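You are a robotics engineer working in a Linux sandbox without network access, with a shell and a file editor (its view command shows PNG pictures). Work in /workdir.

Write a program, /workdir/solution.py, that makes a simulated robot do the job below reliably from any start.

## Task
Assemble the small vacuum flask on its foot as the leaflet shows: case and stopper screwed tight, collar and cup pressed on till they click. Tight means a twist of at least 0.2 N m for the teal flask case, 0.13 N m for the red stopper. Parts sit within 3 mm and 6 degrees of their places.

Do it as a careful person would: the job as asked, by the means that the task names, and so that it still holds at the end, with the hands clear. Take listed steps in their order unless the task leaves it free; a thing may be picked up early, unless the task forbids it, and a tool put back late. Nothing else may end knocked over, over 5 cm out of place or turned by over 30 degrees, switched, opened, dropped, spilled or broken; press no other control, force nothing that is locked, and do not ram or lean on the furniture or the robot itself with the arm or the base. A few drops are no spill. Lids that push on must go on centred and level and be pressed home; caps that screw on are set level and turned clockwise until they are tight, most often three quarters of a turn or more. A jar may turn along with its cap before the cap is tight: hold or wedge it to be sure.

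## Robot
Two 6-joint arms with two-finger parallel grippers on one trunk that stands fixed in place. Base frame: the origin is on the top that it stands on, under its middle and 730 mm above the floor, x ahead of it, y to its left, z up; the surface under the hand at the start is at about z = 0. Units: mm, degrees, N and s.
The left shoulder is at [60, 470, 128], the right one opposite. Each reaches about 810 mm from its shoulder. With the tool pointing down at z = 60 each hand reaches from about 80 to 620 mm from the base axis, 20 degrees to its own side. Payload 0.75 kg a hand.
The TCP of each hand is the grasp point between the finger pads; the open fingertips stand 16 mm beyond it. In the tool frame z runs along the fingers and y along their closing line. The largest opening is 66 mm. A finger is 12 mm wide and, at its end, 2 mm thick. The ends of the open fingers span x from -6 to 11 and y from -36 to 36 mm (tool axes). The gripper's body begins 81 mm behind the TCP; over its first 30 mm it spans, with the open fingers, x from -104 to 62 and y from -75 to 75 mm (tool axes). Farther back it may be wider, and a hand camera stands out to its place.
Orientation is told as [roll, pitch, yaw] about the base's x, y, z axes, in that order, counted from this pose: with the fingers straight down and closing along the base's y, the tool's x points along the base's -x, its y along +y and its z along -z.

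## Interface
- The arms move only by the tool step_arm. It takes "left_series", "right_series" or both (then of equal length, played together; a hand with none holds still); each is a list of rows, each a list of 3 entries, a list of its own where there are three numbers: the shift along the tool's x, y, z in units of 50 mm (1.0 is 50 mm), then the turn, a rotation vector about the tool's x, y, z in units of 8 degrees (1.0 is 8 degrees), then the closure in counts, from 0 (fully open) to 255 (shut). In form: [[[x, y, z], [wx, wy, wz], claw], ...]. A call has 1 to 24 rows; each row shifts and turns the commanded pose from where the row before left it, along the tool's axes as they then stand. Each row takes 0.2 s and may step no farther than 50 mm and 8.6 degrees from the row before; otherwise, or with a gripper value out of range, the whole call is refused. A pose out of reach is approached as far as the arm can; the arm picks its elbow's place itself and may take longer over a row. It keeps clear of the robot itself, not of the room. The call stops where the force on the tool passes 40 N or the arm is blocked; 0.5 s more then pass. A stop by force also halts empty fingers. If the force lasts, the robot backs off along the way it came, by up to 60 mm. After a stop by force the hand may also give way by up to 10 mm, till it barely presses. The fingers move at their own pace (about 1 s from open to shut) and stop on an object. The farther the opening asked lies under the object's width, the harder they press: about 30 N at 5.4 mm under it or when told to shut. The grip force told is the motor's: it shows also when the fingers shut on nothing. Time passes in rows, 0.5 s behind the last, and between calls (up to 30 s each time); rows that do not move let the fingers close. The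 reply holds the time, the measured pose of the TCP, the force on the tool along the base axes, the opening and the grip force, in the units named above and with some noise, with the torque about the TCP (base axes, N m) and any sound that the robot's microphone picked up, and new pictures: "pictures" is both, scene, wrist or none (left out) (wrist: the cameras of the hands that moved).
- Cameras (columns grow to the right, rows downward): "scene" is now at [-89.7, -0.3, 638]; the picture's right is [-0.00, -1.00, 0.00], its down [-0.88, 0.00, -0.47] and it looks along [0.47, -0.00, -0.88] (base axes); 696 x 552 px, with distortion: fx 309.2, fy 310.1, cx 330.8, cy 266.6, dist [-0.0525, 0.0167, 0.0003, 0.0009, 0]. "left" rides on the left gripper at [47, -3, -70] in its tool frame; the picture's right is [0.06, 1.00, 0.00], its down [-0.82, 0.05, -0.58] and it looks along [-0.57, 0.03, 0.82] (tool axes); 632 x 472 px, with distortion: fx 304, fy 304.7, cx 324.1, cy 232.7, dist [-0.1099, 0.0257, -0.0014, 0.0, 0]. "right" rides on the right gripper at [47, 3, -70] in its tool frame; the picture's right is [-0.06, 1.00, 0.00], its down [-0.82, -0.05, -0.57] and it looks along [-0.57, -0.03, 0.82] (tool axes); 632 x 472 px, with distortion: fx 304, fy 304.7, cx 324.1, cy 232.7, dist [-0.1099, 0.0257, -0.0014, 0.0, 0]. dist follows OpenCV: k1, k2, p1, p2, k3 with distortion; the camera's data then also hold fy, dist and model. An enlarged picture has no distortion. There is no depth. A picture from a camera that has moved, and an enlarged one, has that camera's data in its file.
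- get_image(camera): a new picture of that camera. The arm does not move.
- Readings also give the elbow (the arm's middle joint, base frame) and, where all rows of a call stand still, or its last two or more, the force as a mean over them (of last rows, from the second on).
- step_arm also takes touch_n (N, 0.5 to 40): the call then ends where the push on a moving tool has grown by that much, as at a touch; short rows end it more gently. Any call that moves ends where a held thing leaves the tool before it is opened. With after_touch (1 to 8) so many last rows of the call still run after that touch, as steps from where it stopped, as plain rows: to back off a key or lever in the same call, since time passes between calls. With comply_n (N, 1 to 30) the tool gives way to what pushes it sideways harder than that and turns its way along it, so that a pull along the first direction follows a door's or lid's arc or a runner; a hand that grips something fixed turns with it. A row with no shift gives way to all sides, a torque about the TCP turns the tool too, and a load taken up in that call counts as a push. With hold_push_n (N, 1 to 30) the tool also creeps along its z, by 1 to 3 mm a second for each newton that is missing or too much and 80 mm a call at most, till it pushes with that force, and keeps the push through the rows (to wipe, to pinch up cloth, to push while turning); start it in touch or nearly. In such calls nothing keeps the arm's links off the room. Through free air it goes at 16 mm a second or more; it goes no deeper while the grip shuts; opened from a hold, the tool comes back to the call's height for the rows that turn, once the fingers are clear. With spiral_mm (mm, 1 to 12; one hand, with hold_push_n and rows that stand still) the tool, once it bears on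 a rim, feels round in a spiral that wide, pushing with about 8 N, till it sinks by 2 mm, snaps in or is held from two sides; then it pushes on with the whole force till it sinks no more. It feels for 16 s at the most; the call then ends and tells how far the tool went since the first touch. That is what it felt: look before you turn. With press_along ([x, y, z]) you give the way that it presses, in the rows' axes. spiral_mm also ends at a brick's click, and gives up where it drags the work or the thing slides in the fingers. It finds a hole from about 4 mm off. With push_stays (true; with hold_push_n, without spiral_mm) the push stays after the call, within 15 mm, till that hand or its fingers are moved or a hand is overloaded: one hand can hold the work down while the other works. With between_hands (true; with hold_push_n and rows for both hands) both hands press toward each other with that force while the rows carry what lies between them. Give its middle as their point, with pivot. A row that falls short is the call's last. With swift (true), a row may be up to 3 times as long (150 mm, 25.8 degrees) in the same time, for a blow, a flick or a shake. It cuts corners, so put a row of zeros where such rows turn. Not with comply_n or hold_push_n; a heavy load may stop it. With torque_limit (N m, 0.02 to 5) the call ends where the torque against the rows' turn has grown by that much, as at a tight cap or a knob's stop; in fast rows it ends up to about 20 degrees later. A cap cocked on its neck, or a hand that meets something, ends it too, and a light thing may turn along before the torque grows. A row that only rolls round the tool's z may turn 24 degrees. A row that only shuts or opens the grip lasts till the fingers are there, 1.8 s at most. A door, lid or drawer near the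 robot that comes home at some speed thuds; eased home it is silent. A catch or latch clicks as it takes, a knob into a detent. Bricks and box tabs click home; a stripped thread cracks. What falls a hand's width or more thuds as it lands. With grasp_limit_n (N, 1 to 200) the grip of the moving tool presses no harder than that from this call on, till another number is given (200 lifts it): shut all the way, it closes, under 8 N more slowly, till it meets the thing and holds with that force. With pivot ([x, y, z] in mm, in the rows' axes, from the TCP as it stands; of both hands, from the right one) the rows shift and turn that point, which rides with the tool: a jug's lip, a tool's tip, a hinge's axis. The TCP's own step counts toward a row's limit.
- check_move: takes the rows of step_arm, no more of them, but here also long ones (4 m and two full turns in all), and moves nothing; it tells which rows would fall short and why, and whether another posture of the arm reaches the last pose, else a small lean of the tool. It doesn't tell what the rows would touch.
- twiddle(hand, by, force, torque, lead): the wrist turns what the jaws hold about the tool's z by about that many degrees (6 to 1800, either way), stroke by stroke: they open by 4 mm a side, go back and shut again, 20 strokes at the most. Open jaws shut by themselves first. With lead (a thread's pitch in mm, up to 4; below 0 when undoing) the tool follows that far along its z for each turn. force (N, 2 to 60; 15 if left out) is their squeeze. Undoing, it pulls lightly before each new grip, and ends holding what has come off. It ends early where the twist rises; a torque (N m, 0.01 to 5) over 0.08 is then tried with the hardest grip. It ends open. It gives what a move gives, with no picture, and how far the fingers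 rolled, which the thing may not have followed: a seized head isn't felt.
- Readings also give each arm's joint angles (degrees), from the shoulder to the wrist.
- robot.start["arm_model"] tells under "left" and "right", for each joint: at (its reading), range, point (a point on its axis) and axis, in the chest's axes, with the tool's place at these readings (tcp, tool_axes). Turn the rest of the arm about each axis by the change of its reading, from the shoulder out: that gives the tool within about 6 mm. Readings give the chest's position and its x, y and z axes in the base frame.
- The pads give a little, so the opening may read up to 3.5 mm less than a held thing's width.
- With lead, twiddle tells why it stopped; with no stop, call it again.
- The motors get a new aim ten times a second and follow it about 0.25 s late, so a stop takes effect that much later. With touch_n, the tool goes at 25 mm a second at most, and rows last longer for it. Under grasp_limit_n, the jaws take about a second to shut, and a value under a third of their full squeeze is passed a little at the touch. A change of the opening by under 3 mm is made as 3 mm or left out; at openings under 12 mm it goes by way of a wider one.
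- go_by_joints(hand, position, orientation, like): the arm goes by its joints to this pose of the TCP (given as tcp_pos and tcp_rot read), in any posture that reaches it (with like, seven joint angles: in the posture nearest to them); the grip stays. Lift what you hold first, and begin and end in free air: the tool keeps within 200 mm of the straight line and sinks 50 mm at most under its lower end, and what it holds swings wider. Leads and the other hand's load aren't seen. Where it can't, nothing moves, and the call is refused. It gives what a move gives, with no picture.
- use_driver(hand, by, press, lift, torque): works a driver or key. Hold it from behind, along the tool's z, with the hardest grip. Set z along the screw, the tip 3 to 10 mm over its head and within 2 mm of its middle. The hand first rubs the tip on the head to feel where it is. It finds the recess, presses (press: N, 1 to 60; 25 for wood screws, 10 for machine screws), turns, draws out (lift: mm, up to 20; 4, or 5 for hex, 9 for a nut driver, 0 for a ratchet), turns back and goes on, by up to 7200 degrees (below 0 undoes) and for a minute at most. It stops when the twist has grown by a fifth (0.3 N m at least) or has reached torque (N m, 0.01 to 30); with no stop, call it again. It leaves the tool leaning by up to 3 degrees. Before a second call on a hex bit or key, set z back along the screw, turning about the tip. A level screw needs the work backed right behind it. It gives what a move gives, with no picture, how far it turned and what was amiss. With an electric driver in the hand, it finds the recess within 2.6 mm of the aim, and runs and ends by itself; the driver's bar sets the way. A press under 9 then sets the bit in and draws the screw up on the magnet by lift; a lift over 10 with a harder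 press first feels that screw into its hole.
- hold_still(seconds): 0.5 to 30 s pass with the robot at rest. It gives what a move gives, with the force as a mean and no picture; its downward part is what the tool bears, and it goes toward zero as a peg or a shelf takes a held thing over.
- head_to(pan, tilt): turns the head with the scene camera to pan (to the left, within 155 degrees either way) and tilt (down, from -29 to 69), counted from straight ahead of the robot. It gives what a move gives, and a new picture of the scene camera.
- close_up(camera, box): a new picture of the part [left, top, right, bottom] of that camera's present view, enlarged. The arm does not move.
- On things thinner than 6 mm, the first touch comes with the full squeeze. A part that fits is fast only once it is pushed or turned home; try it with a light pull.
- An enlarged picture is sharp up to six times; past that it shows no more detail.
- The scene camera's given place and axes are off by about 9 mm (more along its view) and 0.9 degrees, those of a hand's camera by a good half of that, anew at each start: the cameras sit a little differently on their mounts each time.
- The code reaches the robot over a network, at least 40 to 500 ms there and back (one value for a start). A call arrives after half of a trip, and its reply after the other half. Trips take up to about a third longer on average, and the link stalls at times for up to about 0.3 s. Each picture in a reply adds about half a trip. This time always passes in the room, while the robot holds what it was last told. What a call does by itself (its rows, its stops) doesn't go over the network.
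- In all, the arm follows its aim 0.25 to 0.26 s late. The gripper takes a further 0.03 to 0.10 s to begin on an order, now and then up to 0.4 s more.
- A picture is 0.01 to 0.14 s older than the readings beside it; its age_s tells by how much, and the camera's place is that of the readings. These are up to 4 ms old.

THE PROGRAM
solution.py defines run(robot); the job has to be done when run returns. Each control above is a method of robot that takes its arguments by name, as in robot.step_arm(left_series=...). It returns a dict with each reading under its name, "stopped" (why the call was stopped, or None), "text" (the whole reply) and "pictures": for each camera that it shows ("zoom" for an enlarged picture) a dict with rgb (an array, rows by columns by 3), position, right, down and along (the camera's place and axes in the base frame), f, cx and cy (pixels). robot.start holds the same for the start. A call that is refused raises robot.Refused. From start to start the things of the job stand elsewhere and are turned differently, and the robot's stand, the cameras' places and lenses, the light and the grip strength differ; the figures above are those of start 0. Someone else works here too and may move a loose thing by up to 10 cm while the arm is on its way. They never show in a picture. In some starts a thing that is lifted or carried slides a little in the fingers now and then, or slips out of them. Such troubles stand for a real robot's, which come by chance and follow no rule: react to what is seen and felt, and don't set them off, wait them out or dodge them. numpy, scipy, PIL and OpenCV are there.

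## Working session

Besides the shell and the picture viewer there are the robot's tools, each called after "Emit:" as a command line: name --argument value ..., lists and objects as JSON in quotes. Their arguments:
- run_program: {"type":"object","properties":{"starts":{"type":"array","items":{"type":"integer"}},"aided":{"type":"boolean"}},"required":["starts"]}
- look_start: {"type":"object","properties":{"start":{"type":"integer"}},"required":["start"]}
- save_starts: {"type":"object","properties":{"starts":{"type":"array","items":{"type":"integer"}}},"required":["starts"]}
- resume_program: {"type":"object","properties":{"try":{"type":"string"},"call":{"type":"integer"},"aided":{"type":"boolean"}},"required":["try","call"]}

Start 0 reads:
time_s: 0.0
left_tcp_pos: [372.3, 264.5, 242.1]
left_tcp_rot: [0.3, 0.6, 0.0]
left_ft_force: [0.3, -1.0, 0.1]
left_torque: [0.0, -0.01, -0.02]
left_opening: 66.0
left_grip_force: 0.1
left_joint angles: [33.3, 3.4, 0.0, 83.2, 0.1, 94.1, 33.2]
left_elbow: [123.8, 428.0, 423.7]
right_tcp_pos: [276.2, -90.2, 270.2]
right_tcp_rot: [-0.6, 0.3, 0.0]
right_ft_force: [0.7, -0.5, 1.0]
right_torque: [-0.02, -0.02, 0.0]
right_opening: 66.0
right_grip_force: 0.1
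right_joint angles: [60.4, 18.0, 0.0, 57.5, 0.0, 105.2, 60.3]
right_elbow: [134.0, -340.0, 395.1]
chest position: [-0.1, 0.1, 127.8]
chest axes: [[1.0, 0.0, 0.0], [0.0, 1.0, 0.0], [0.0, 0.0, 1.0]]
head pan, tilt: [-0.2, 62.0]
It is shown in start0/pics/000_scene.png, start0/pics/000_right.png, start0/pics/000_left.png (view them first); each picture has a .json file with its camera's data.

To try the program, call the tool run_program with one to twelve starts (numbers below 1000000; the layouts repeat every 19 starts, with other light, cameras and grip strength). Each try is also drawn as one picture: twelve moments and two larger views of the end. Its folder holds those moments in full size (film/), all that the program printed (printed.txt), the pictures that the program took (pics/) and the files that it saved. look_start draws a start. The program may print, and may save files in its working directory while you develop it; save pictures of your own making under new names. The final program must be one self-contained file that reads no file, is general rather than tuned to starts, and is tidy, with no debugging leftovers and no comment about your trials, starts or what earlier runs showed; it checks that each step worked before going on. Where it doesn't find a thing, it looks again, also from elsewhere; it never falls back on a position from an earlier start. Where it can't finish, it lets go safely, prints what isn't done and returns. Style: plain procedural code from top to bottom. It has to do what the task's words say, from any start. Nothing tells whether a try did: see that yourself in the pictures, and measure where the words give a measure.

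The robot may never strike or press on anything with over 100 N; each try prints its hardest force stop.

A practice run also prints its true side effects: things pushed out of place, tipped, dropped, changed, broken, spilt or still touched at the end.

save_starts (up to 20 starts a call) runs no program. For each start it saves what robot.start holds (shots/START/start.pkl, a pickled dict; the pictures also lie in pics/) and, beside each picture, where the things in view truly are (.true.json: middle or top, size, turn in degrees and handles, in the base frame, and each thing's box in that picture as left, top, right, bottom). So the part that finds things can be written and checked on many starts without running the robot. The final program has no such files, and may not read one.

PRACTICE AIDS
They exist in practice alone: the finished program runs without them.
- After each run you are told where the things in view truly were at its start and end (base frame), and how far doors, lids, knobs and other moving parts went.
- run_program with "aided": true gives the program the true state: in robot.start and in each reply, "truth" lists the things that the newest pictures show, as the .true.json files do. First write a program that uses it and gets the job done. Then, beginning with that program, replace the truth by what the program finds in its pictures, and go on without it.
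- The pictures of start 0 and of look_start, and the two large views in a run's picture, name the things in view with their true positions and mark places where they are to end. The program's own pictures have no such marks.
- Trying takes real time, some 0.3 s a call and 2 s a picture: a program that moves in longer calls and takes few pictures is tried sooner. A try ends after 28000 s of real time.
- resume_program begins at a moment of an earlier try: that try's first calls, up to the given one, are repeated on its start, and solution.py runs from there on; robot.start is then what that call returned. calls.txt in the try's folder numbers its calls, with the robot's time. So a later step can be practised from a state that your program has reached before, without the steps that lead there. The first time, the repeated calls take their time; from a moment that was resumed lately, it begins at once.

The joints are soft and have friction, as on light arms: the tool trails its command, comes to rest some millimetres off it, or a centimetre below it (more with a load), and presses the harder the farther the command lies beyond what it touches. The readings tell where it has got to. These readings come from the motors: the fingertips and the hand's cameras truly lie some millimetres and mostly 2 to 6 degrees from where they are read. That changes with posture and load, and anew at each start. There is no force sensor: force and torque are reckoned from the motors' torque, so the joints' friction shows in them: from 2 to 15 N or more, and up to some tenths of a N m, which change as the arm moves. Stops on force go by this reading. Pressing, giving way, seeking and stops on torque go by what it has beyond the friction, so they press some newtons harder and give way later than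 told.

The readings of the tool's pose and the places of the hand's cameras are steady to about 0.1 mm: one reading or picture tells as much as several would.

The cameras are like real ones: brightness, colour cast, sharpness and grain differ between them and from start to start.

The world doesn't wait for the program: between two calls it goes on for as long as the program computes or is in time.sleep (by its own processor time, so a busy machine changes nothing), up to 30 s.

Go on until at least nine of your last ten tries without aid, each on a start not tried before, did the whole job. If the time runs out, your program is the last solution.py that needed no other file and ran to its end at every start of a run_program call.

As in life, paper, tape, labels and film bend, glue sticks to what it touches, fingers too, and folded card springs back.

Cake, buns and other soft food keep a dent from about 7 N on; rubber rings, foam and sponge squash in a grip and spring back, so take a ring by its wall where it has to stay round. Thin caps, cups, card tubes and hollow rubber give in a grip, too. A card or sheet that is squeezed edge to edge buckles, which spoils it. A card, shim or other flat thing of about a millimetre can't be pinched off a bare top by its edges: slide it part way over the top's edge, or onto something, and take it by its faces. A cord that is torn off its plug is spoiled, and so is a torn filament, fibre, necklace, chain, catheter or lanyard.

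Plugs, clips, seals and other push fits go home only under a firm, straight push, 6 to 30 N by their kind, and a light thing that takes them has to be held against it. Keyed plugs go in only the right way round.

```bash
cd /workdir; ls -laR . | head -50; cat start0/pics/*.json; nproc; free -g; python3 -V
```

```text
.:
total 16
drwxr-xr-x  4 agent agent 4096 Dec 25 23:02 .
drwxr-xr-x 22 root  root  4096 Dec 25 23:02 ..
drwxr-xr-x  2 agent agent 4096 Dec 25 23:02 pics
drwxr-xr-x  3 agent agent 4096 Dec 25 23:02 start0

./pics:
total 8
drwxr-xr-x 2 agent agent 4096 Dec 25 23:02 .
drwxr-xr-x 4 agent agent 4096 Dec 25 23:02 ..

./start0:
total 12
drwxr-xr-x 3 agent agent 4096 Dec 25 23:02 .
drwxr-xr-x 4 agent agent 4096 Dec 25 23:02 ..
drwxr-xr-x 2 agent agent 4096 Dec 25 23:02 pics

./start0/pics:
total 1340
drwxr-xr-x 2 agent agent   4096 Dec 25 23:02 .
drwxr-xr-x 3 agent agent   4096 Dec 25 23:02 ..
-rw-r--r-- 1 agent agent    269 Jan  1  1970 000_left.json
-rw-r--r-- 1 agent agent 365499 Jan  1  1970 000_left.png
-rw-r--r-- 1 agent agent    271 Jan  1  1970 000_right.json
-rw-r--r-- 1 agent agent 367382 Jan  1  1970 000_right.png
-rw-r--r-- 1 agent agent    268 Jan  1  1970 000_scene.json
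-rw-r--r-- 1 agent agent 613215 Jan  1  1970 000_scene.png
{"position": [326.0, 260.9, 311.7], "right": [-0.0591, 0.9982, 0.0059], "down": [0.823, 0.0455, 0.5662], "along": [0.565, 0.0383, -0.8242], "f": 304.0, "cx": 324.1, "cy": 232.7, "fy": 304.7, "dist": [-0.1099, 0.0257, -0.0014, 0.0, 0], "model": "radial", "age_s": 0.033}{"position": [229.2, -85.9, 340.6], "right": [0.0591, 0.9982, -0.012], "down": [0.8202, -0.0417, 0.5706], "along": [0.569, -0.0435, -0.8212], "f": 304.0, "cx": 324.1, "cy": 232.7, "fy": 304.7, "dist": [-0.1099, 0.0257, -0.0014, 0.0, 0], "model": "radial", "age_s": 0.033}{"position": [-89.7, -0.3, 638.0], "right": [-0.0043, -1.0, 0.0], "down": [-0.8828, 0.0038, -0.4696], "along": [0.4696, -0.002, -0.8829], "f": 309.2, "cx": 330.8, "cy": 266.6, "fy": 310.1, "dist": [-0.0525, 0.0167, 0.0003, 0.0009, 0], "model": "radial", "age_s": 0.04}2
               total        used        free      shared  buff/cache   available
Mem:               3           0           3           0           0           3
Swap:              0           0           0
Python 3.13.15
```

View /workdir/start0/pics/000_scene.png

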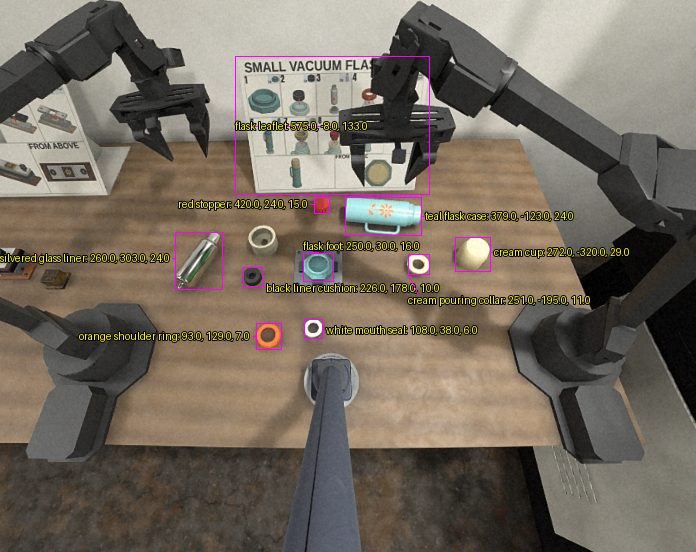

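View /workdir/start0/pics/000_right.png

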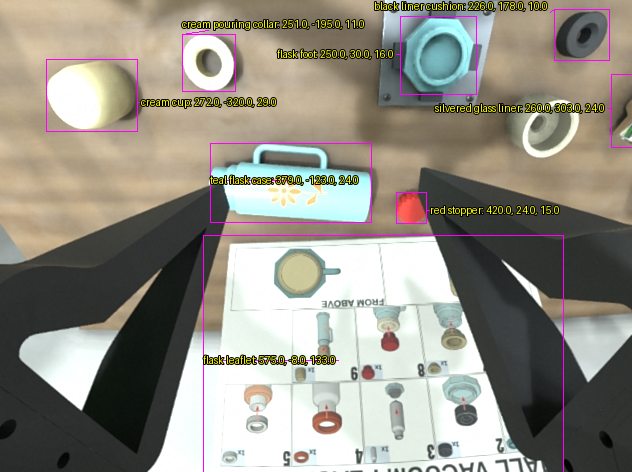

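View /workdir/start0/pics/000_left.png

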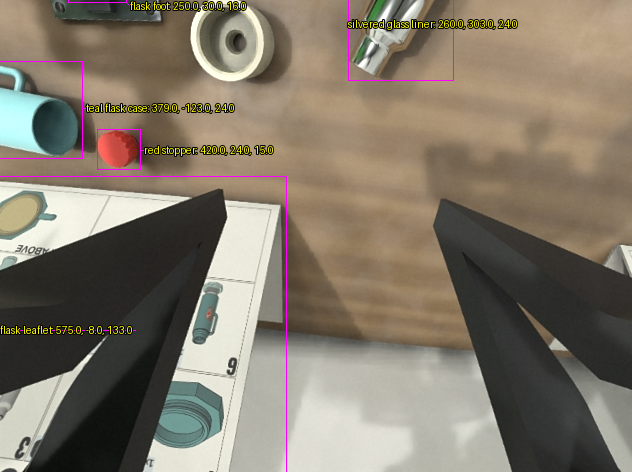

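Emit:
save_starts --starts '[0,1,2,3,4,5,6,7,8,9,10,11,12,13,14,15,16,17,18]'

```text
shots/0: start.pkl, pics/000_scene.true.json, pics/000_right.true.json, pics/000_left.true.json
shots/1: start.pkl, pics/000_scene.true.json, pics/000_right.true.json, pics/000_left.true.json
shots/2: start.pkl, pics/000_scene.true.json, pics/000_right.true.json, pics/000_left.true.json
shots/3: start.pkl, pics/000_scene.true.json, pics/000_right.true.json, pics/000_left.true.json
shots/4: start.pkl, pics/000_scene.true.json, pics/000_right.true.json, pics/000_left.true.json
shots/5: start.pkl, pics/000_scene.true.json, pics/000_right.true.json, pics/000_left.true.json
shots/6: start.pkl, pics/000_scene.true.json, pics/000_right.true.json, pics/000_left.true.json
shots/7: start.pkl, pics/000_scene.true.json, pics/000_right.true.json, pics/000_left.true.json
shots/8: start.pkl, pics/000_scene.true.json, pics/000_right.true.json, pics/000_left.true.json
shots/9: start.pkl, pics/000_scene.true.json, pics/000_right.true.json, pics/000_left.true.json
shots/10: start.pkl, pics/000_scene.true.json, pics/000_right.true.json, pics/000_left.true.json
shots/11: start.pkl, pics/000_scene.true.json, pics/000_right.true.json, pics/000_left.true.json
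shots/12: start.pkl, pics/000_scene.true.json, pics/000_right.true.json, pics/000_left.true.json
shots/13: start.pkl, pics/000_scene.true.json, pics/000_right.true.json, pics/000_left.true.json
shots/14: start.pkl, pics/000_scene.true.json, pics/000_right.true.json, pics/000_left.true.json
shots/15: start.pkl, pics/000_scene.true.json, pics/000_right.true.json, pics/000_left.true.json
shots/16: start.pkl, pics/000_scene.true.json, pics/000_right.true.json, pics/000_left.true.json
shots/17: start.pkl, pics/000_scene.true.json, pics/000_right.true.json, pics/000_left.true.json
shots/18: start.pkl, pics/000_scene.true.json, pics/000_right.true.json, pics/000_left.true.json
```

```bash
cd /workdir; cat shots/0/pics/000_scene.true.json; echo; python3 -c "
import pickle
s=pickle.load(open('shots/0/start.pkl','rb'))
for k,v in s.items():
    if k=='pictures':
        for c,p in v.items(): print(c,{a:(b if a!='rgb' else b.shape) for a,b in p.items()})
    else: print(k,':',v)
"; pip list 2>/dev/null
```

```text
{"time_s": 0.0, "things": [{"name": "black liner cushion", "centre": [226.0, 178.0, 10.0], "size": [40.0, 40.0, 19.0], "yaw": -175.0, "tilt": 0, "foot_top_z": [0.0, 19.0], "box": [243, 267, 262, 286]}, {"name": "silvered glass liner", "centre": [260.0, 303.0, 24.0], "size": [47.0, 47.0, 151.0], "yaw": 67.0, "tilt": 90, "foot_top_z": [0.0, 47.0], "box": [175, 232, 222, 289]}, {"name": "orange shoulder ring", "centre": [93.0, 129.0, 7.0], "size": [51.0, 51.0, 13.0], "yaw": -72.0, "tilt": 0, "foot_top_z": [0.0, 13.0], "box": [256, 323, 281, 349]}, {"name": "white mouth seal", "centre": [108.0, 38.0, 6.0], "size": [38.0, 38.0, 11.0], "yaw": -49.0, "tilt": 0, "foot_top_z": [0.0, 11.0], "box": [304, 319, 322, 338]}, {"name": "teal flask case", "centre": [379.0, -123.0, 24.0],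 "size": [82.0, 59.0, 176.0], "yaw": -6.0, "tilt": 90, "foot_top_z": [-22.0, 70.0], "box": [345, 197, 421, 235]}, {"name": "cream pouring collar", "centre": [251.0, -195.0, 11.0], "size": [49.0, 48.0, 21.0], "yaw": -10.0, "tilt": 0, "foot_top_z": [0.0, 21.0], "box": [408, 254, 429, 274]}, {"name": "red stopper", "centre": [420.0, 24.0, 15.0], "size": [38.0, 38.0, 29.0], "yaw": -72.0, "tilt": 0, "foot_top_z": [0.0, 29.0], "box": [314, 197, 329, 213]}, {"name": "cream cup", "centre": [272.0, -320.0, 29.0], "size": [59.0, 59.0, 58.0], "yaw": -162.0, "tilt": 0, "foot_top_z": [0.0, 58.0], "box": [455, 237, 490, 271]}, {"name": "flask foot", "centre": [250.0, 30.0, 16.0], "size": [66.0, 66.0, 21.0], "yaw": -90.0, "tilt": 0, "foot_top_z": [5.0, 26.0], "box": [303, 253, 333, 281]}, {"name": "flask leaflet", "centre": [575.0, -8.0, 133.0], "size": [420.0, 193.0, 265.0], "yaw": -89.0, "tilt": 0, "foot_top_z": [0.0, 265.0], "box": [235, 56, 429, 194]}]}
stopped : None
text : time_s: 0.0
left_tcp_pos: [372.3, 264.5, 242.1]
left_tcp_rot: [0.3, 0.6, 0.0]
left_ft_force: [0.3, -1.0, 0.1]
left_torque: [0.0, -0.01, -0.02]
left_opening: 66.0
left_grip_force: 0.1
left_joint angles: [33.3, 3.4, 0.0, 83.2, 0.1, 94.1, 33.2]
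left_elbow: [123.8, 428.0, 423.7]
right_tcp_pos: [276.2, -90.2, 270.2]
right_tcp_rot: [-0.6, 0.3, 0.0]
right_ft_force: [0.7, -0.5, 1.0]
right_torque: [-0.02, -0.02, 0.0]
right_opening: 66.0
right_grip_force: 0.1
right_joint angles: [60.4, 18.0, 0.0, 57.5, 0.0, 105.2, 60.3]
right_elbow: [134.0, -340.0, 395.1]
chest position: [-0.1, 0.1, 127.8]
chest axes: [[1.0, 0.0, 0.0], [0.0, 1.0, 0.0], [0.0, 0.0, 1.0]]
head pan, tilt: [-0.2, 62.0]
time_s : 0.0
left_tcp_pos : [372.3, 264.5, 242.1]
left_tcp_rot : [0.3, 0.6, 0.0]
left_ft_force : [0.3, -1.0, 0.1]
left_torque : [0.0, -0.01, -0.02]
left_opening : 66.0
left_grip_force : 0.1
left_joint angles : [33.3, 3.4, 0.0, 83.2, 0.1, 94.1, 33.2]
left_elbow : [123.8, 428.0, 423.7]
right_tcp_pos : [276.2, -90.2, 270.2]
right_tcp_rot : [-0.6, 0.3, 0.0]
right_ft_force : [0.7, -0.5, 1.0]
right_torque : [-0.02, -0.02, 0.0]
right_opening : 66.0
right_grip_force : 0.1
right_joint angles : [60.4, 18.0, 0.0, 57.5, 0.0, 105.2, 60.3]
right_elbow : [134.0, -340.0, 395.1]
chest position : [-0.1, 0.1, 127.8]
chest axes : [[1.0, 0.0, 0.0], [0.0, 1.0, 0.0], [0.0, 0.0, 1.0]]
head pan, tilt : [-0.2, 62.0]
scene {'position': array([-8.97e+01, -3.00e-01,  6.38e+02]), 'right': array([-0.0043, -1.    ,  0.    ]), 'down': array([-0.8828,  0.0038, -0.4696]), 'along': array([ 0.4696, -0.002 , -0.8829]), 'f': 309.2, 'cx': 330.8, 'cy': 266.6, 'fy': 310.1, 'dist': array([-0.0525,  0.0167,  0.0003,  0.0009,  0.    ]), 'model': 'radial', 'age_s': 0.04, 'rgb': (552, 696, 3)}
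right {'position': array([229.2, -85.9, 340.6]), 'right': array([ 0.0591,  0.9982, -0.012 ]), 'down': array([ 0.8202, -0.0417,  0.5706]), 'along': array([ 0.569 , -0.0435, -0.8212]), 'f': 304.0, 'cx': 324.1, 'cy': 232.7, 'fy': 304.7, 'dist': array([-0.1099,  0.0257, -0.0014,  0.    ,  0.    ]), 'model': 'radial', 'age_s': 0.033, 'rgb': (472, 632, 3)}
left {'position': array([326. , 260.9, 311.7]), 'right': array([-0.0591,  0.9982,  0.0059]), 'down': array([0.823 , 0.0455, 0.5662]), 'along': array([ 0.565 ,  0.0383, -0.8242]), 'f': 304.0, 'cx': 324.1, 'cy': 232.7, 'fy': 304.7, 'dist': array([-0.1099,  0.0257, -0.0014,  0.    ,  0.    ]), 'model': 'radial', 'age_s': 0.033, 'rgb': (472, 632, 3)}
arm_model : {'left': {'at': [33.31, 3.36, 0.0, 83.24, 0.07, 94.12, 33.24], 'range': [[-175.0, 175.0], [-104.0, 70.0], [0.0, 0.0], [2.0, 178.0], [-175.0, 175.0], [-105.0, 126.0], [-175.0, 175.0]], 'point': [[60.0, 470.0, -48.0], [60.0, 470.0, 0.0], [60.0, 470.0, 0.0], [124.4, 427.7, 296.0], [291.2, 318.0, 307.9], [374.7, 263.2, 313.8], [373.5, 263.8, 209.0]], 'axis': [[0.0, 0.0, -1.0], [0.5492, 0.8357, 0.0], [0.0, 0.0, 0.0], [0.5492, 0.8357, 0.0], [-0.8342, 0.5482, -0.0592], [0.5492, 0.8357, -0.0012], [0.0112, -0.0059, 0.9999]], 'slides': [False, False, False, False, False, False, False], 'tcp': [372.5, 264.4, 114.0], 'tool_axes': [[-0.9999, 0.0004, 0.0105], [0.0005, 1.0, 0.0059], [-0.0104, 0.0059, -0.9999]]}, 'right': {'at': [60.38, 17.98, 0.0, 57.55, 0.0, 105.19, 60.29], 'range': [[-175.0, 175.0], [-104.0, 70.0], [0.0, 0.0], [2.0, 178.0], [-175.0, 175.0], [-105.0, 126.0], [-175.0, 175.0]], 'point': [[60.0, -470.0, -48.0], [60.0, -470.0, 0.0], [60.0, -470.0, 0.0], [133.8, -340.2, 267.0], [229.5, -171.9, 317.0], [277.4, -87.7, 342.0], [276.7, -88.9, 237.2]], 'axis': [[0.0, 0.0, 1.0],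 [-0.8693, 0.4943, 0.0], [0.0, 0.0, 0.0], [-0.8693, 0.4943, 0.0], [0.4786, 0.8417, 0.2499], [-0.8693, 0.4943, 0.0], [-0.0063, -0.0109, -0.9999]], 'slides': [False, False, False, False, False, False, False], 'tcp': [276.2, -89.9, 142.2], 'tool_axes': [[-1.0, -0.0007, 0.0055], [-0.0007, 0.9999, -0.0109], [-0.0055, -0.0109, -0.9999]]}}
```

```bash
cd /workdir; python3 -c "
from PIL import Image
import pickle
ims=[Image.fromarray(pickle.load(open(f'shots/{i}/start.pkl','rb'))['pictures']['scene']['rgb']) for i in range(19)]
for k in range(0,19,6):
    W=Image.new('RGB',(696*3,460*2))
    for j,im in enumerate(ims[k:k+6]):
        W.paste(im.crop((0,0,696,460)),((j%3)*696,(j//3)*460))
    W.save(f'/tmp/m{k//6}.png')
"
```

```text
(no output)
```

View /tmp/m0.png

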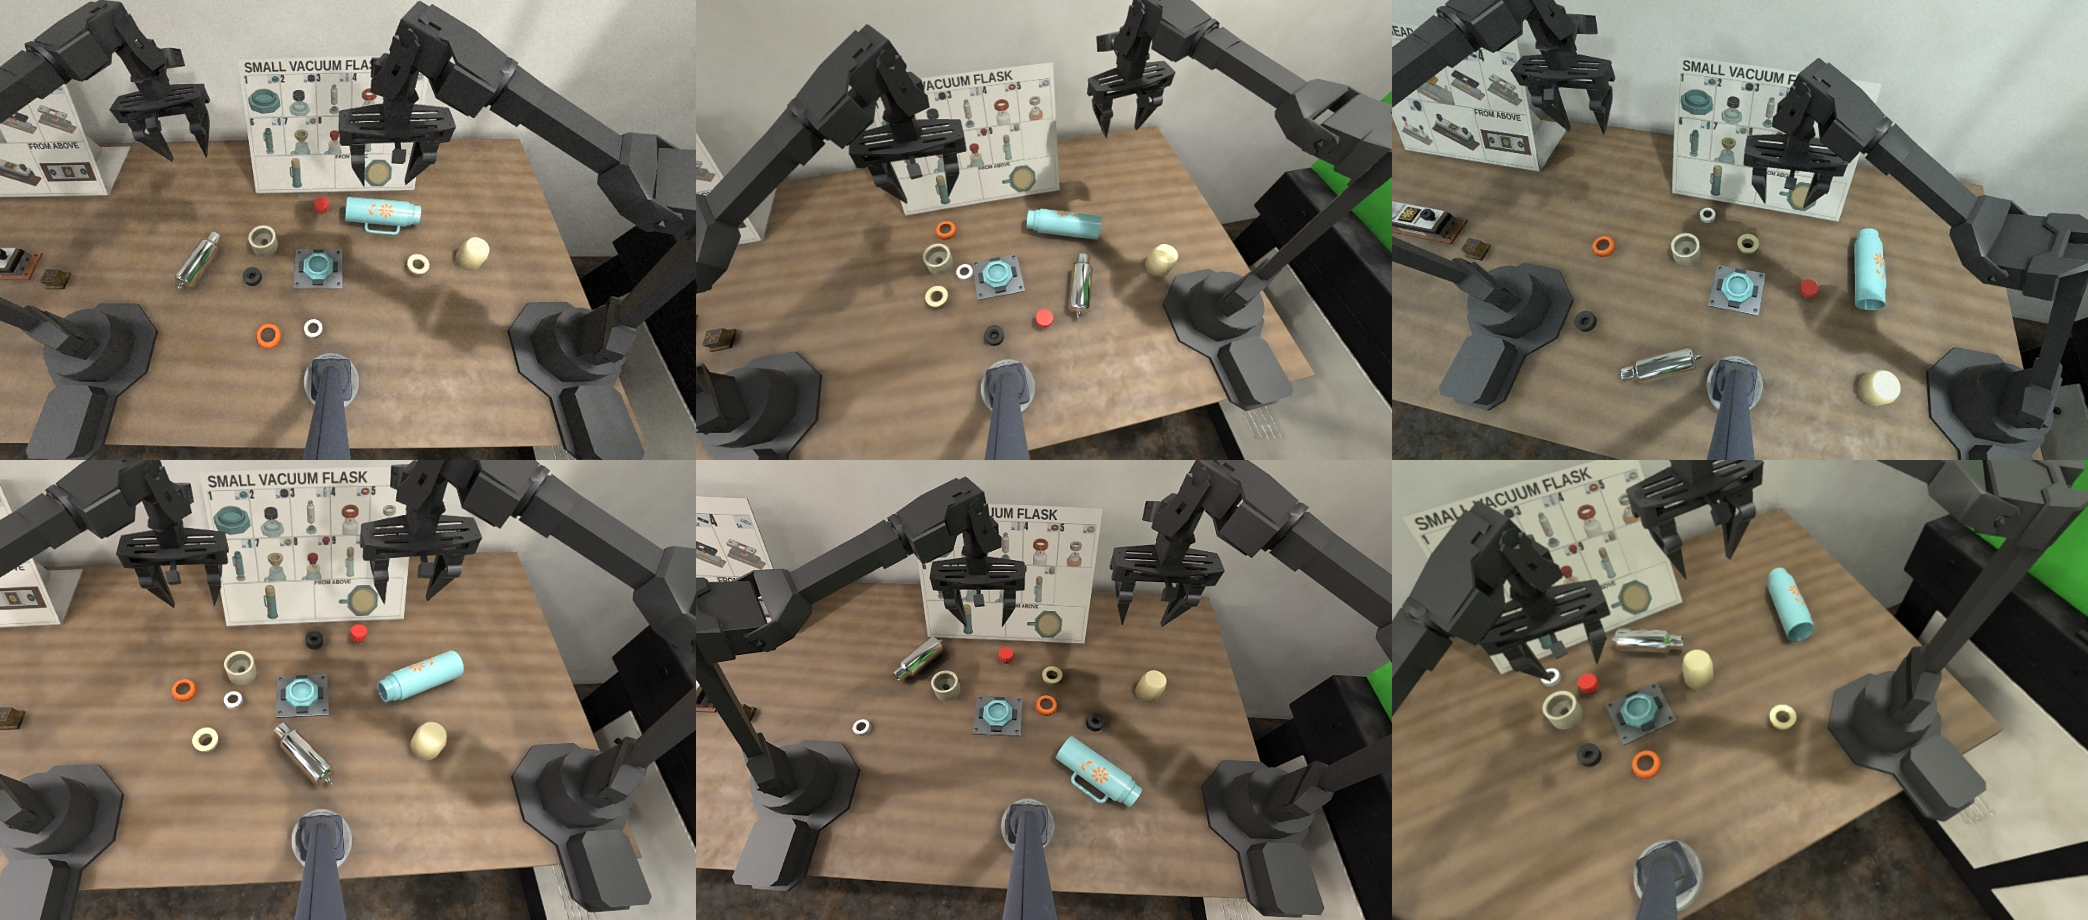

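View /tmp/m1.png

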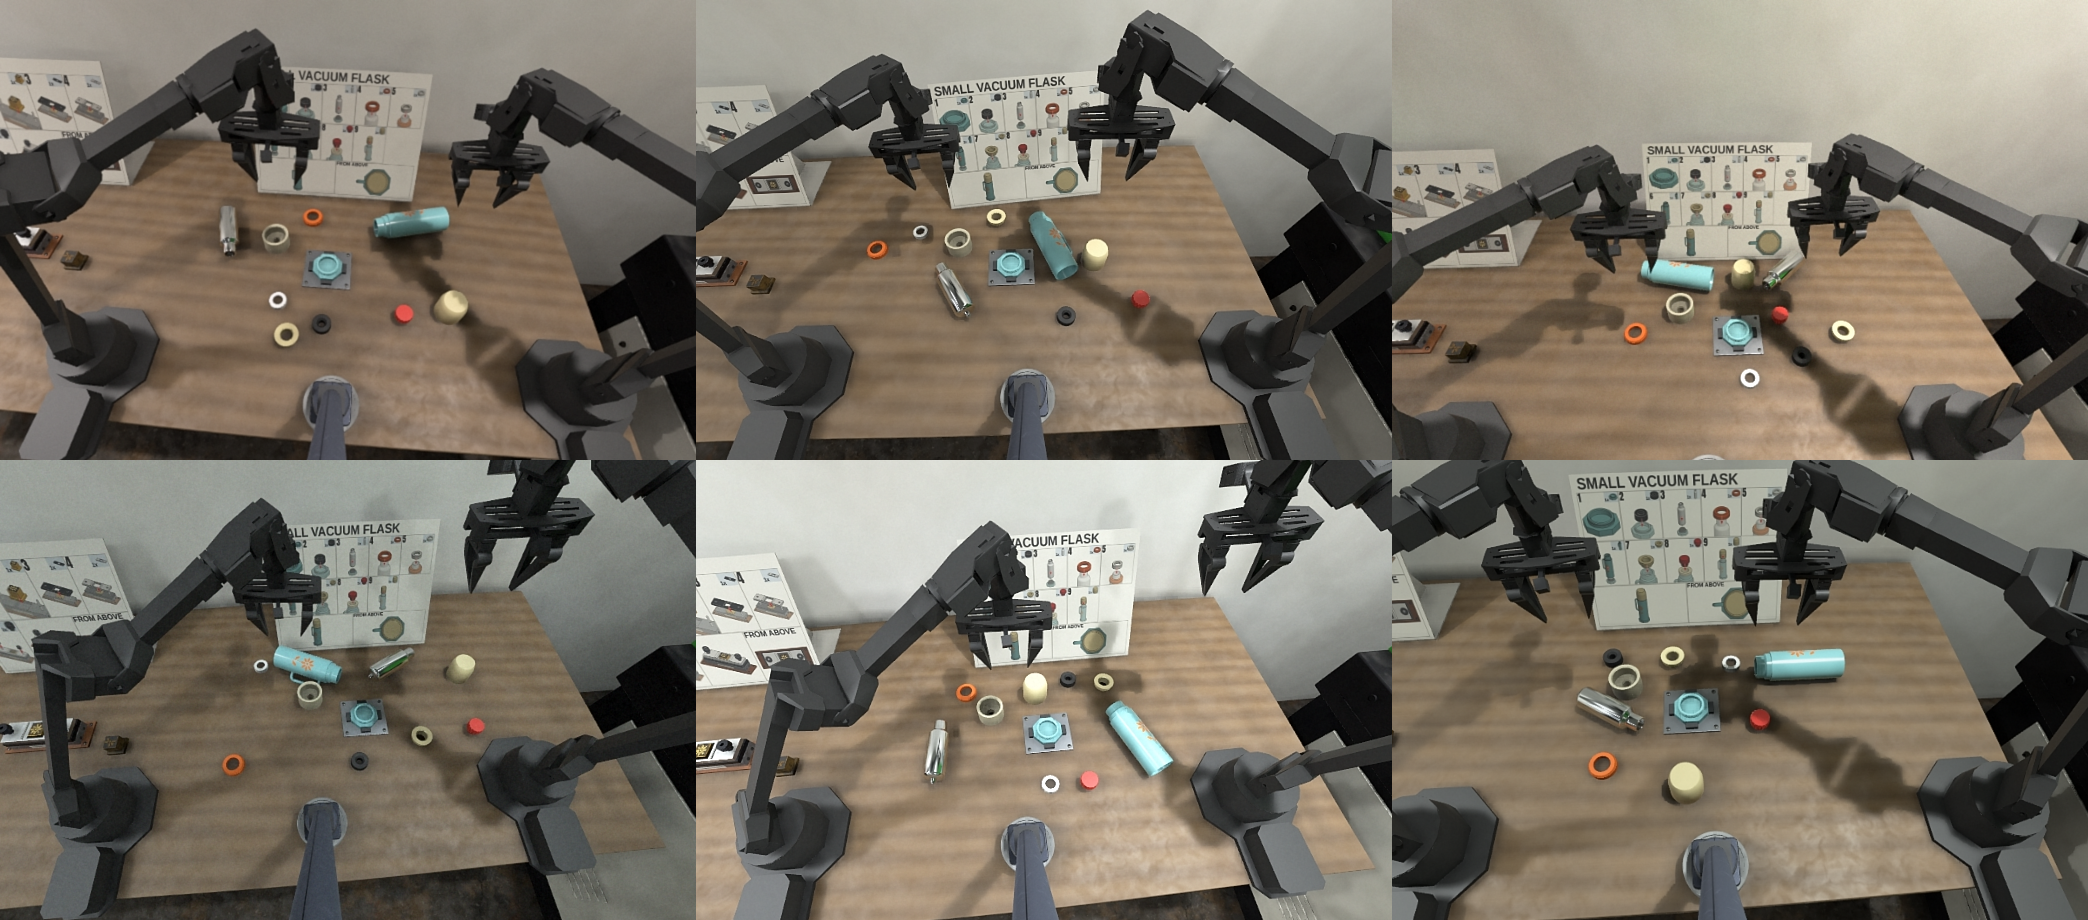

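```bash
cd /workdir; python3 -c "
import json,pickle
for i in range(19):
    t=json.load(open(f'shots/{i}/pics/000_scene.true.json'))['things']
    s=pickle.load(open(f'shots/{i}/start.pkl','rb'))
    print(i, 'L',s['left_tcp_pos'],'R',s['right_tcp_pos'], s['head pan, tilt'], s['chest position'])
    print('   '+' | '.join(f\"{x['name'].split()[-1]} {int(x['centre'][0])},{int(x['centre'][1])},{int(x['centre'][2])} y{int(x['yaw'])} t{x['tilt']}\" for x in t))
print({(x['name'],tuple(x['size'])) for i in range(19) for x in json.load(open(f'shots/{i}/pics/000_scene.true.json'))['things']})
"; which gcc g++ cc; python3 -c "import numpy,scipy,cv2,PIL;print(numpy.__version__,scipy.__version__,cv2.__version__,PIL.__version__)"; python3 -c "import matplotlib"
```

```text
0 L [372.3, 264.5, 242.1] R [276.2, -90.2, 270.2] [-0.2, 62.0] [-0.1, 0.1, 127.8]
   cushion 226,178,10 y-175 t0 | liner 260,303,24 y67 t90 | ring 93,129,7 y-72 t0 | seal 108,38,6 y-49 t0 | case 379,-123,24 y-6 t90 | collar 251,-195,11 y-10 t0 | stopper 420,24,15 y-72 t0 | cup 272,-320,29 y-162 t0 | foot 250,30,16 y-90 t0 | leaflet 575,-8,133 y-89 t0
1 L [282.8, 65.9, 272.8] R [403.5, -313.1, 246.8] [-11.7, 60.0] [0.0, -0.1, 128.0]
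   cushion 110,10,10 y-40 t0 | liner 177,-197,24 y69 t90 | ring 405,88,7 y-3 t0 | seal 275,54,6 y91 t0 | case 357,-205,24 y160 t90 | collar 220,121,11 y-83 t0 | stopper 121,-99,15 y75 t0 | cup 199,-399,29 y-149 t0 | foot 250,-20,16 y-90 t0 | leaflet 574,-20,133 y-90 t0
2 L [338.2, 342.8, 270.8] R [289.0, -21.1, 216.4] [11.3, 62.1] [-0.1, -0.0, 128.2]
   cushion 62,321,10 y40 t0 | liner 9,139,24 y-155 t90 | ring 241,352,7 y143 t0 | seal 378,136,6 y-18 t0 | case 299,-254,24 y91 t90 | collar 310,26,11 y-71 t0 | stopper 225,-119,15 y145 t0 | cup 48,-263,29 y99 t0 | foot 200,30,16 y-90 t0 | leaflet 524,30,133 y-90 t0 | die 170,640,16 y-90 t0
3 L [368.5, 197.8, 217.3] R [321.7, -149.1, 263.7] [-2.6, 63.5] [-0.1, 0.1, 128.1]
   cushion 441,0,10 y153 t0 | liner 157,26,24 y130 t90 | ring 323,281,7 y-17 t0 | seal 294,174,6 y-106 t0 | case 326,-213,24 y-159 t90 | collar 200,219,11 y97 t0 | stopper 448,-101,15 y-56 t0 | cup 174,-213,29 y31 t0 | foot 300,30,16 y-90 t0 | leaflet 595,-4,133 y-90 t0
4 L [339.7, 100.1, 216.1] R [308.2, -175.0, 270.1] [1.8, 63.5] [-0.0, -0.2, 127.9]
   cushion 241,-145,10 y88 t0 | liner 391,288,24 y-127 t90 | ring 281,-32,7 y-81 t0 | seal 201,391,6 y-88 t0 | case 107,-135,24 y-36 t90 | collar 360,-44,11 y59 t0 | stopper 414,73,15 y-51 t0 | cup 335,-280,29 y68 t0 | foot 250,80,16 y-90 t0 | leaflet 574,80,133 y-90 t0
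5 L [290.0, 1.9, 216.0] R [280.8, -216.0, 310.4] [-28.8, 61.6] [-0.0, -0.1, 128.0]
   cushion 256,46,10 y38 t0 | liner 442,-144,24 y-32 t90 | ring 193,-39,7 y72 t0 | seal 465,63,6 y116 t0 | case 387,-471,24 y74 t90 | collar 156,-300,11 y-68 t0 | stopper 399,-2,15 y-15 t0 | cup 322,-206,29 y7 t0 | foot 300,-70,16 y-90 t0 | leaflet 623,-55,133 y-90 t0
6 L [332.6, 123.3, 256.5] R [344.2, -237.7, 218.0] [4.0, 59.0] [-0.0, -0.3, 128.2]
   cushion 161,31,10 y-119 t0 | liner 383,282,24 y-74 t90 | ring 449,80,7 y98 t0 | seal 209,133,6 y-146 t0 | case 443,-162,24 y-166 t90 | collar 129,101,11 y-7 t0 | stopper 192,-141,15 y27 t0 | cup 212,-241,29 y-19 t0 | foot 300,30,16 y-90 t0 | leaflet 624,30,133 y-90 t0
7 L [377.9, 179.8, 216.6] R [321.0, -150.2, 273.1] [-1.8, 58.5] [0.0, -0.1, 127.9]
   cushion 165,-90,10 y-92 t0 | liner 230,158,24 y121 t90 | ring 362,373,7 y-160 t0 | seal 414,268,6 y-89 t0 | case 350,-78,24 y111 t90 | collar 446,68,11 y93 t0 | stopper 194,-257,15 y-67 t0 | cup 310,-170,29 y175 t0 | foot 300,30,16 y-90 t0 | leaflet 607,-6,133 y-85 t0
8 L [329.8, 130.0, 217.4] R [352.9, -224.6, 218.1] [-2.3, 47.9] [0.1, 0.1, 128.0]
   cushion 237,-204,10 y153 t0 | liner 474,-205,24 y-136 t90 | ring 309,160,7 y65 t0 | seal 195,-89,6 y118 t0 | case 472,68,24 y167 t90 | collar 291,-309,11 y167 t0 | stopper 337,-171,15 y-171 t0 | cup 457,-96,29 y-90 t0 | foot 300,-70,16 y-90 t0 | leaflet 627,-62,133 y-91 t0
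9 L [351.3, 47.9, 215.4] R [293.6, -299.2, 345.0] [-4.5, 63.5] [-0.1, -0.1, 128.0]
   cushion 133,-94,10 y-51 t0 | liner 393,-210,24 y30 t90 | ring 149,198,7 y-176 t0 | seal 431,142,6 y178 t0 | case 394,15,24 y-27 t90 | collar 181,-249,11 y40 t0 | stopper 194,-385,15 y-162 t0 | cup 361,-395,29 y-35 t0 | foot 250,-120,16 y-90 t0 | leaflet 574,-120,133 y-90 t0
10 L [289.8, -4.5, 215.5] R [325.2, -362.6, 325.9] [-5.8, 61.3] [-0.2, 0.0, 128.1]
   cushion 395,-142,10 y-42 t0 | liner 215,184,24 y86 t90 | ring 384,121,7 y-108 t0 | seal 122,-61,6 y-114 t0 | case 210,-276,24 y112 t90 | collar 373,-230,11 y108 t0 | stopper 118,-142,15 y114 t0 | cup 362,-53,29 y-139 t0 | foot 250,-70,16 y-90 t0 | leaflet 562,-112,133 y-90 t0
11 L [361.7, 210.7, 217.3] R [334.2, -117.4, 217.5] [-3.6, 60.7] [0.1, -0.1, 128.0]
   cushion 438,194,10 y-3 t0 | liner 301,190,24 y-32 t90 | ring 190,195,7 y155 t0 | seal 411,-57,6 y-137 t0 | case 391,-193,24 y-180 t90 | collar 428,66,11 y49 t0 | stopper 261,-100,15 y-53 t0 | cup 139,42,29 y-112 t0 | foot 300,30,16 y-90 t0 | leaflet 624,30,133 y-90 t0
12 L [305.5, 179.6, 284.0] R [345.5, -76.4, 216.0] [3.8, 62.3] [0.1, -0.0, 127.9]
   cushion 137,228,10 y5 t0 | liner 347,-49,24 y-83 t90 | ring 217,306,7 y-24 t0 | seal 356,207,6 y86 t0 | case 145,-93,24 y49 t90 | collar 94,124,11 y23 t0 | stopper 260,-287,15 y125 t0 | cup 121,-232,29 y-12 t0 | leaflet 524,30,133 y-90 t0 | foot 200,30,16 y-90 t0
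13 L [332.2, 123.6, 216.5] R [331.2, -125.5, 217.2] [8.5, 54.6] [-0.0, 0.2, 128.1]
   cushion 201,39,10 y-145 t0 | liner 240,175,24 y40 t90 | ring 442,157,7 y101 t0 | seal 251,305,6 y-87 t0 | case 391,-18,25 y-19 t90 | collar 229,-116,11 y6 t0 | stopper 331,-137,15 y-84 t0 | cup 298,-249,29 y-23 t0 | foot 300,-20,16 y-90 t0 | leaflet 607,-92,133 y-95 t0
14 L [301.7, 185.3, 257.4] R [281.4, -70.2, 266.3] [4.6, 68.0] [0.1, 0.1, 128.1]
   cushion 204,194,10 y111 t0 | liner 379,279,24 y-127 t90 | ring 376,141,7 y163 t0 | seal 274,366,6 y-103 t0 | case 397,9,24 y-156 t90 | collar 95,147,11 y-8 t0 | stopper 282,-140,15 y10 t0 | cup 20,-106,29 y-156 t0 | foot 250,80,16 y-90 t0 | leaflet 575,62,133 y-91 t0
15 L [321.5, 148.8, 217.6] R [345.3, -78.0, 215.6] [-3.1, 59.4] [0.1, 0.1, 128.0]
   cushion 342,315,10 y42 t0 | liner 159,-27,24 y-139 t90 | ring 475,181,7 y105 t0 | seal 435,32,6 y125 t0 | case 413,-186,24 y28 t90 | collar 297,-305,11 y-61 t0 | stopper 195,-139,15 y-94 t0 | cup 292,-164,29 y118 t0 | foot 300,30,16 y-90 t0 | leaflet 620,46,133 y-90 t0
16 L [359.9, 213.6, 217.6] R [285.0, -53.2, 248.2] [4.5, 63.9] [0.0, -0.0, 128.0]
   cushion 179,-15,10 y92 t0 | liner 63,121,24 y-115 t90 | ring 221,293,7 y73 t0 | seal 361,315,6 y-137 t0 | case 369,-68,24 y138 t90 | collar 317,-234,11 y53 t0 | stopper 208,-104,15 y133 t0 | cup 396,121,29 y-7 t0 | foot 250,80,16 y-90 t0 | leaflet 565,97,133 y-90 t0
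17 L [331.7, 124.6, 216.7] R [306.5, -177.6, 243.8] [2.9, 60.9] [-0.1, -0.3, 128.0]
   cushion 416,137,10 y-169 t0 | liner 168,223,24 y-179 t90 | ring 150,71,7 y149 t0 | seal 336,35,6 y-4 t0 | case 370,-107,24 y-15 t90 | collar 284,-294,11 y155 t0 | stopper 233,-200,15 y87 t0 | cup 131,-52,29 y-11 t0 | foot 250,-20,16 y-90 t0 | leaflet 573,-22,133 y-89 t0
18 L [372.4, 191.4, 216.9] R [368.6, -198.7, 217.6] [-0.7, 59.2] [0.1, 0.2, 128.1]
   cushion 454,178,10 y-127 t0 | liner 242,243,24 y-22 t90 | ring 187,89,7 y-158 t0 | seal 319,363,6 y166 t0 | case 398,-166,24 y97 t90 | collar 106,-23,11 y-13 t0 | stopper 256,-196,15 y161 t0 | cup 137,-109,29 y-94 t0 | foot 300,30,16 y-90 t0 | leaflet 615,33,133 y-87 t0
{('black liner cushion', (40.0, 40.0, 19.0)), ('cream pouring collar', (49.0, 48.0, 21.0)), ('flask foot', (66.0, 66.0, 21.0)), ('silvered glass liner', (47.0, 47.0, 151.0)), ('white mouth seal', (38.0, 38.0, 11.0)), ('flask leaflet', (420.0, 193.0, 265.0)), ('orange shoulder ring', (51.0, 51.0, 13.0)), ('red stopper', (38.0, 38.0, 29.0)), ('burnt flower die', (42.0, 42.0, 32.0)), ('cream cup', (59.0, 59.0, 58.0)), ('teal flask case', (82.0, 59.0, 176.0))}
2.3.5 1.16.1 4.12.0 12.3.0which: no gcc in (/usr/local/sbin:/usr/local/bin:/usr/sbin:/usr/bin:/sbin:/bin)
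which: no g++ in (/usr/local/sbin:/usr/local/bin:/usr/sbin:/usr/bin:/sbin:/bin)
which: no cc in (/usr/local/sbin:/usr/local/bin:/usr/sbin:/usr/bin:/sbin:/bin)
Traceback (most recent call last):
  File "<string>", line 1, in <module>
    import matplotlib
ModuleNotFoundError: No module named 'matplotlib'
```

```bash
cd /workdir; cat > solution.py <<'EOF'
import numpy as np, pickle
from PIL import Image
def run(robot):
    s=robot.start
    print([k for k in dir(robot) if not k.startswith('_')])
    r=robot.go_by_joints(hand='left',position=[300,420,280],orientation=[0,0,0]); print(r['text'])
    r=robot.go_by_joints(hand='right',position=[300,-420,280],orientation=[0,0,0]); print(r['text'])
    r=robot.head_to(pan=0,tilt=40); print(r['text'])
    p=r['pictures']['scene']
    def proj(P):
        d=np.array(P)-p['position']
        return p['cx']+p['f']*d@p['right']/(d@p['along']), p['cy']+p['f']*d@p['down']/(d@p['along'])
    T={t['name']:t for t in r['truth']} if isinstance(r['truth'],list) else None
    print(r['truth'])
    b=T['flask leaflet']['box']
    print(b)
    r=robot.close_up(camera='scene',box=b); print(r['text']); print({k:(v if k!='rgb' else v.shape) for k,v in r['pictures']['zoom'].items()})
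    w=b[2]-b[0];h=b[3]-b[1]
    for j in range(2):
        for i in range(2):
            robot.close_up(camera='scene',box=[b[0]+i*w*0.42,b[1]+j*h*0.35,b[0]+i*w*0.42+w*0.58,b[1]+j*h*0.35+h*0.6])
    r=robot.head_to(pan=0,tilt=60)
    T={t['name']:t for t in r['truth']}
    for n,t in T.items():
        if 'leaflet' in n: continue
        b=t['box'];cx=(b[0]+b[2])/2;cy=(b[1]+b[3])/2
        r=robot.close_up(camera='scene',box=[cx-58,cy-46,cx+58,cy+46]); print(n,r['time_s'])
EOF
```

```text
(no output)
```

Emit:
run_program --starts '[0]' --aided true

```text
start 0: the program crashed; ended at 5 s after 3 calls; force stops 0; side effects: none; picture: runs/002_start0/film.png
truly, at the start (base frame, mm): black liner cushion middle [226.0, 178.0, 10.0], turned -175.0 degrees; silvered glass liner middle [260.0, 303.0, 24.0], turned 67.0 degrees; orange shoulder ring middle [93.0, 129.0, 7.0], turned -72.0 degrees; white mouth seal middle [108.0, 38.0, 6.0], turned -49.0 degrees; teal flask case middle [379.0, -123.0, 24.0], turned -6.0 degrees; cream pouring collar middle [251.0, -195.0, 11.0], turned -10.0 degrees; red stopper middle [420.0, 24.0, 15.0], turned -72.0 degrees; cream cup middle [272.0, -320.0, 29.0], turned -162.0 degrees; flask foot middle [250.0, 30.0, 16.0], turned -90.0 degrees; flask leaflet middle [575.0, -8.0, 133.0], turned -89.0 degrees
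truly, at the end (base frame, mm): black liner cushion middle [226.0, 178.0, 10.0], turned -175.0 degrees; silvered glass liner middle [260.0, 303.0, 24.0], turned 67.0 degrees; orange shoulder ring middle [93.0, 129.0, 7.0], turned -72.0 degrees; white mouth seal middle [108.0, 38.0, 6.0], turned -49.0 degrees; teal flask case middle [379.0, -123.0, 24.0], turned -6.0 degrees; cream pouring collar middle [251.0, -195.0, 11.0], turned -10.0 degrees; red stopper middle [420.0, 24.0, 15.0], turned -72.0 degrees; cream cup middle [272.0, -320.0, 29.0], turned -162.0 degrees; burnt flower die middle [220.0, 640.0, 16.0], turned -90.0 degrees
w: [17.9, -479.0, 431.0]
chest position: [-0.1, 0.1, 127.8]
chest axes: [[1.0, -0.0001, 0.0], [0.0001, 1.0, 0.0], [0.0, 0.0, 1.0]]
head pan, tilt: [-0.2, 62.0]
time_s: 4.8
left_tcp_pos: [303.7, 418.9, 275.3]
left_tcp_rot: [0.4, 1.0, 0.1]
left_ft_force: [1.0, -0.5, 1.1]
left_torque: [-0.02, -0.08, 0.0]
left_opening: 66.0
left_grip_force: 0.0
left_joint angles: [12.0, -19.5, 0.0, 101.0, -0.1, 99.6, 12.0]
left_elbow: [17.0, 479.1, 431.0]
right_tcp_pos: [302.6, -418.2, 274.8]
right_tcp_rot: [-0.4, 1.4, -0.3]
right_ft_force: [1.9, 1.2, 1.7]
right_torque: [0.0, 0.11, -0.01]
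right_opening: 66.0
right_grip_force: 0.0
right_joint angles: [12.1, -19.4, 0.0, 101.1, 0.0, 99.9, 12.3]
right_elbow: [17.0, -479.0, 431.0]
chest position: [-0.1, 0.1, 127.8]
chest axes: [[1.0, 0.0, 0.0], [0.0, 1.0, 0.0], [0.0, 0.0, 1.0]]
head pan, tilt: [0.1, 40.1]
[{'name': 'black liner cushion', 'centre': [226.0, 178.0, 10.0], 'size': [40.0, 40.0, 19.0], 'yaw': -175.0, 'tilt': 0, 'foot_top_z': [0.0, 19.0]}, {'name': 'silvered glass liner', 'centre': [260.0, 303.0, 24.0], 'size': [47.0, 47.0, 151.0], 'yaw': 67.0, 'tilt': 90, 'foot_top_z': [0.0, 47.0]}, {'name': 'orange shoulder ring', 'centre': [93.0, 129.0, 7.0], 'size': [51.0, 51.0, 13.0], 'yaw': -72.0, 'tilt': 0, 'foot_top_z': [0.0, 13.0]}, {'name': 'white mouth seal', 'centre': [108.0, 38.0, 6.0], 'size': [38.0, 38.0, 11.0], 'yaw': -49.0, 'tilt': 0, 'foot_top_z': [0.0, 11.0]}, {'name': 'teal flask case', 'centre': [379.0, -123.0, 24.0], 'size': [82.0, 59.0, 176.0], 'yaw': -6.0, 'tilt': 90, 'foot_top_z': [-22.0, 70.0]}, {'name': 'cream pouring collar', 'centre': [251.0, -195.0, 11.0], 'size': [49.0, 48.0, 21.0], 'yaw': -10.0, 'tilt': 0, 'foot_top_z': [0.0, 21.0]}, {'name': 'red stopper', 'centre': [420.0, 24.0, 15.0], 'size': [38.0, 38.0, 29.0], 'yaw': -72.0, 'tilt': 0, 'foot_top_z': [0.0, 29.0]}, {'name': 'cream cup', 'centre': [272.0, -320.0, 29.0], 'size': [59.0, 59.0, 58.0], 'yaw': -162.0, 'tilt': 0, 'foot_top_z': [0.0, 58.0]}, {'name': 'burnt flower die', 'centre': [220.0, 640.0, 16.0], 'size': [42.0, 42.0, 32.0], 'yaw': -90.0, 'tilt': 0, 'foot_top_z': [0.0, 32.0]}]
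Traceback (most recent call last):
  File "solution.py", line 15, in run
    b=T['flask leaflet']['box']
      ~^^^^^^^^^^^^^^^^^
KeyError: 'flask leaflet'
```

```bash
cd /workdir; ls -R runs/002_start0; cat runs/002_start0/calls.txt; head -30 runs/002_start0/printed.txt
```

```text
runs/002_start0:
calls.txt
film
film.png
pics
printed.txt
solution.py

runs/002_start0/film:
00_0s.png
01_0s.png
02_0s.png
03_5s.png
04_5s.png
05_5s.png
06_5s.png
07_5s.png
08_5s.png
09_5s.png
10_5s.png
11_5s.png

runs/002_start0/pics:
000_left.json
000_left.png
000_right.json
000_right.png
000_scene.json
000_scene.png
003_scene.json
003_scene.png
1 1.3 s go_by_joints
2 3.2 s go_by_joints
3 4.8 s head_to
['Refused', 'start']
time_s: 1.3
left_tcp_pos: [305.0, 418.0, 275.9]
left_tcp_rot: [0.3, 0.8, 0.0]
left_ft_force: [3.2, -0.8, 2.1]
left_torque: [-0.04, -0.11, 0.0]
left_opening: 66.0
left_grip_force: 0.0
left_joint angles: [12.1, -19.3, 0.0, 100.8, -0.2, 99.5, 12.0]
left_elbow: [18.2, 479.1, 431.0]
right_tcp_pos: [276.1, -90.2, 270.4]
right_tcp_rot: [-0.6, 0.3, 0.0]
right_ft_force: [-1.2, -2.5, -2.1]
right_torque: [0.04, -0.05, -0.03]
right_opening: 66.0
right_grip_force: 0.1
right_joint angles: [60.4, 18.0, 0.0, 57.5, 0.0, 105.2, 60.3]
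right_elbow: [134.0, -340.0, 395.1]
chest position: [-0.1, 0.1, 127.8]
chest axes: [[1.0, 0.0, 0.0], [0.0, 1.0, 0.0], [0.0, 0.0, 1.0]]
head pan, tilt: [-0.2, 62.0]
time_s: 3.2
left_tcp_pos: [304.0, 418.7, 275.4]
left_tcp_rot: [0.4, 0.9, 0.1]
left_ft_force: [3.1, -1.4, 2.2]
left_torque: [0.0, -0.06, -0.01]
left_opening: 66.0
left_grip_force: 0.0
left_joint angles: [12.0, -19.5, 0.0, 101.0, -0.1, 99.5, 12.0]
left_elbow: [17.0, 479.1, 431.0]
```

```bash
cd /workdir; cat > solution.py <<'EOF'
import numpy as np, pickle
from PIL import Image
def run(robot):
    s=robot.start
    T={t['name']:t for t in s['truth']}
    r=robot.go_by_joints(hand='left',position=[250,480,280],orientation=[0,0,0])
    r=robot.go_by_joints(hand='right',position=[250,-480,280],orientation=[0,0,0])
    r=robot.head_to(pan=0,tilt=40)
    def proj(P):
        p=r['pictures']['scene']
        d=np.array(P)-p['position']
        return p['cx']+p['f']*d@p['right']/(d@p['along']), p['cy']+p['f']*d@p['down']/(d@p['along'])
    cx,cy=proj([575,-8,133])
    b=[cx-100,cy-75,cx+100,cy+75]
    z=robot.close_up(camera='scene',box=b); print(z['text']); print({k:(v if k!='rgb' else v.shape) for k,v in z['pictures']['zoom'].items()})
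    w=b[2]-b[0];h=b[3]-b[1]
    for j in range(2):
        for i in range(2):
            robot.close_up(camera='scene',box=[b[0]+i*w*0.42,b[1]+j*h*0.35,b[0]+i*w*0.42+w*0.58,b[1]+j*h*0.35+h*0.6])
    r=robot.head_to(pan=0,tilt=60)
    for n,t in T.items():
        if 'leaflet' in n: continue
        cx,cy=proj(t['centre'])
        z=robot.close_up(camera='scene',box=[cx-58,cy-46,cx+58,cy+46]); print(n,z['time_s'])
EOF
```

```text
(no output)
```

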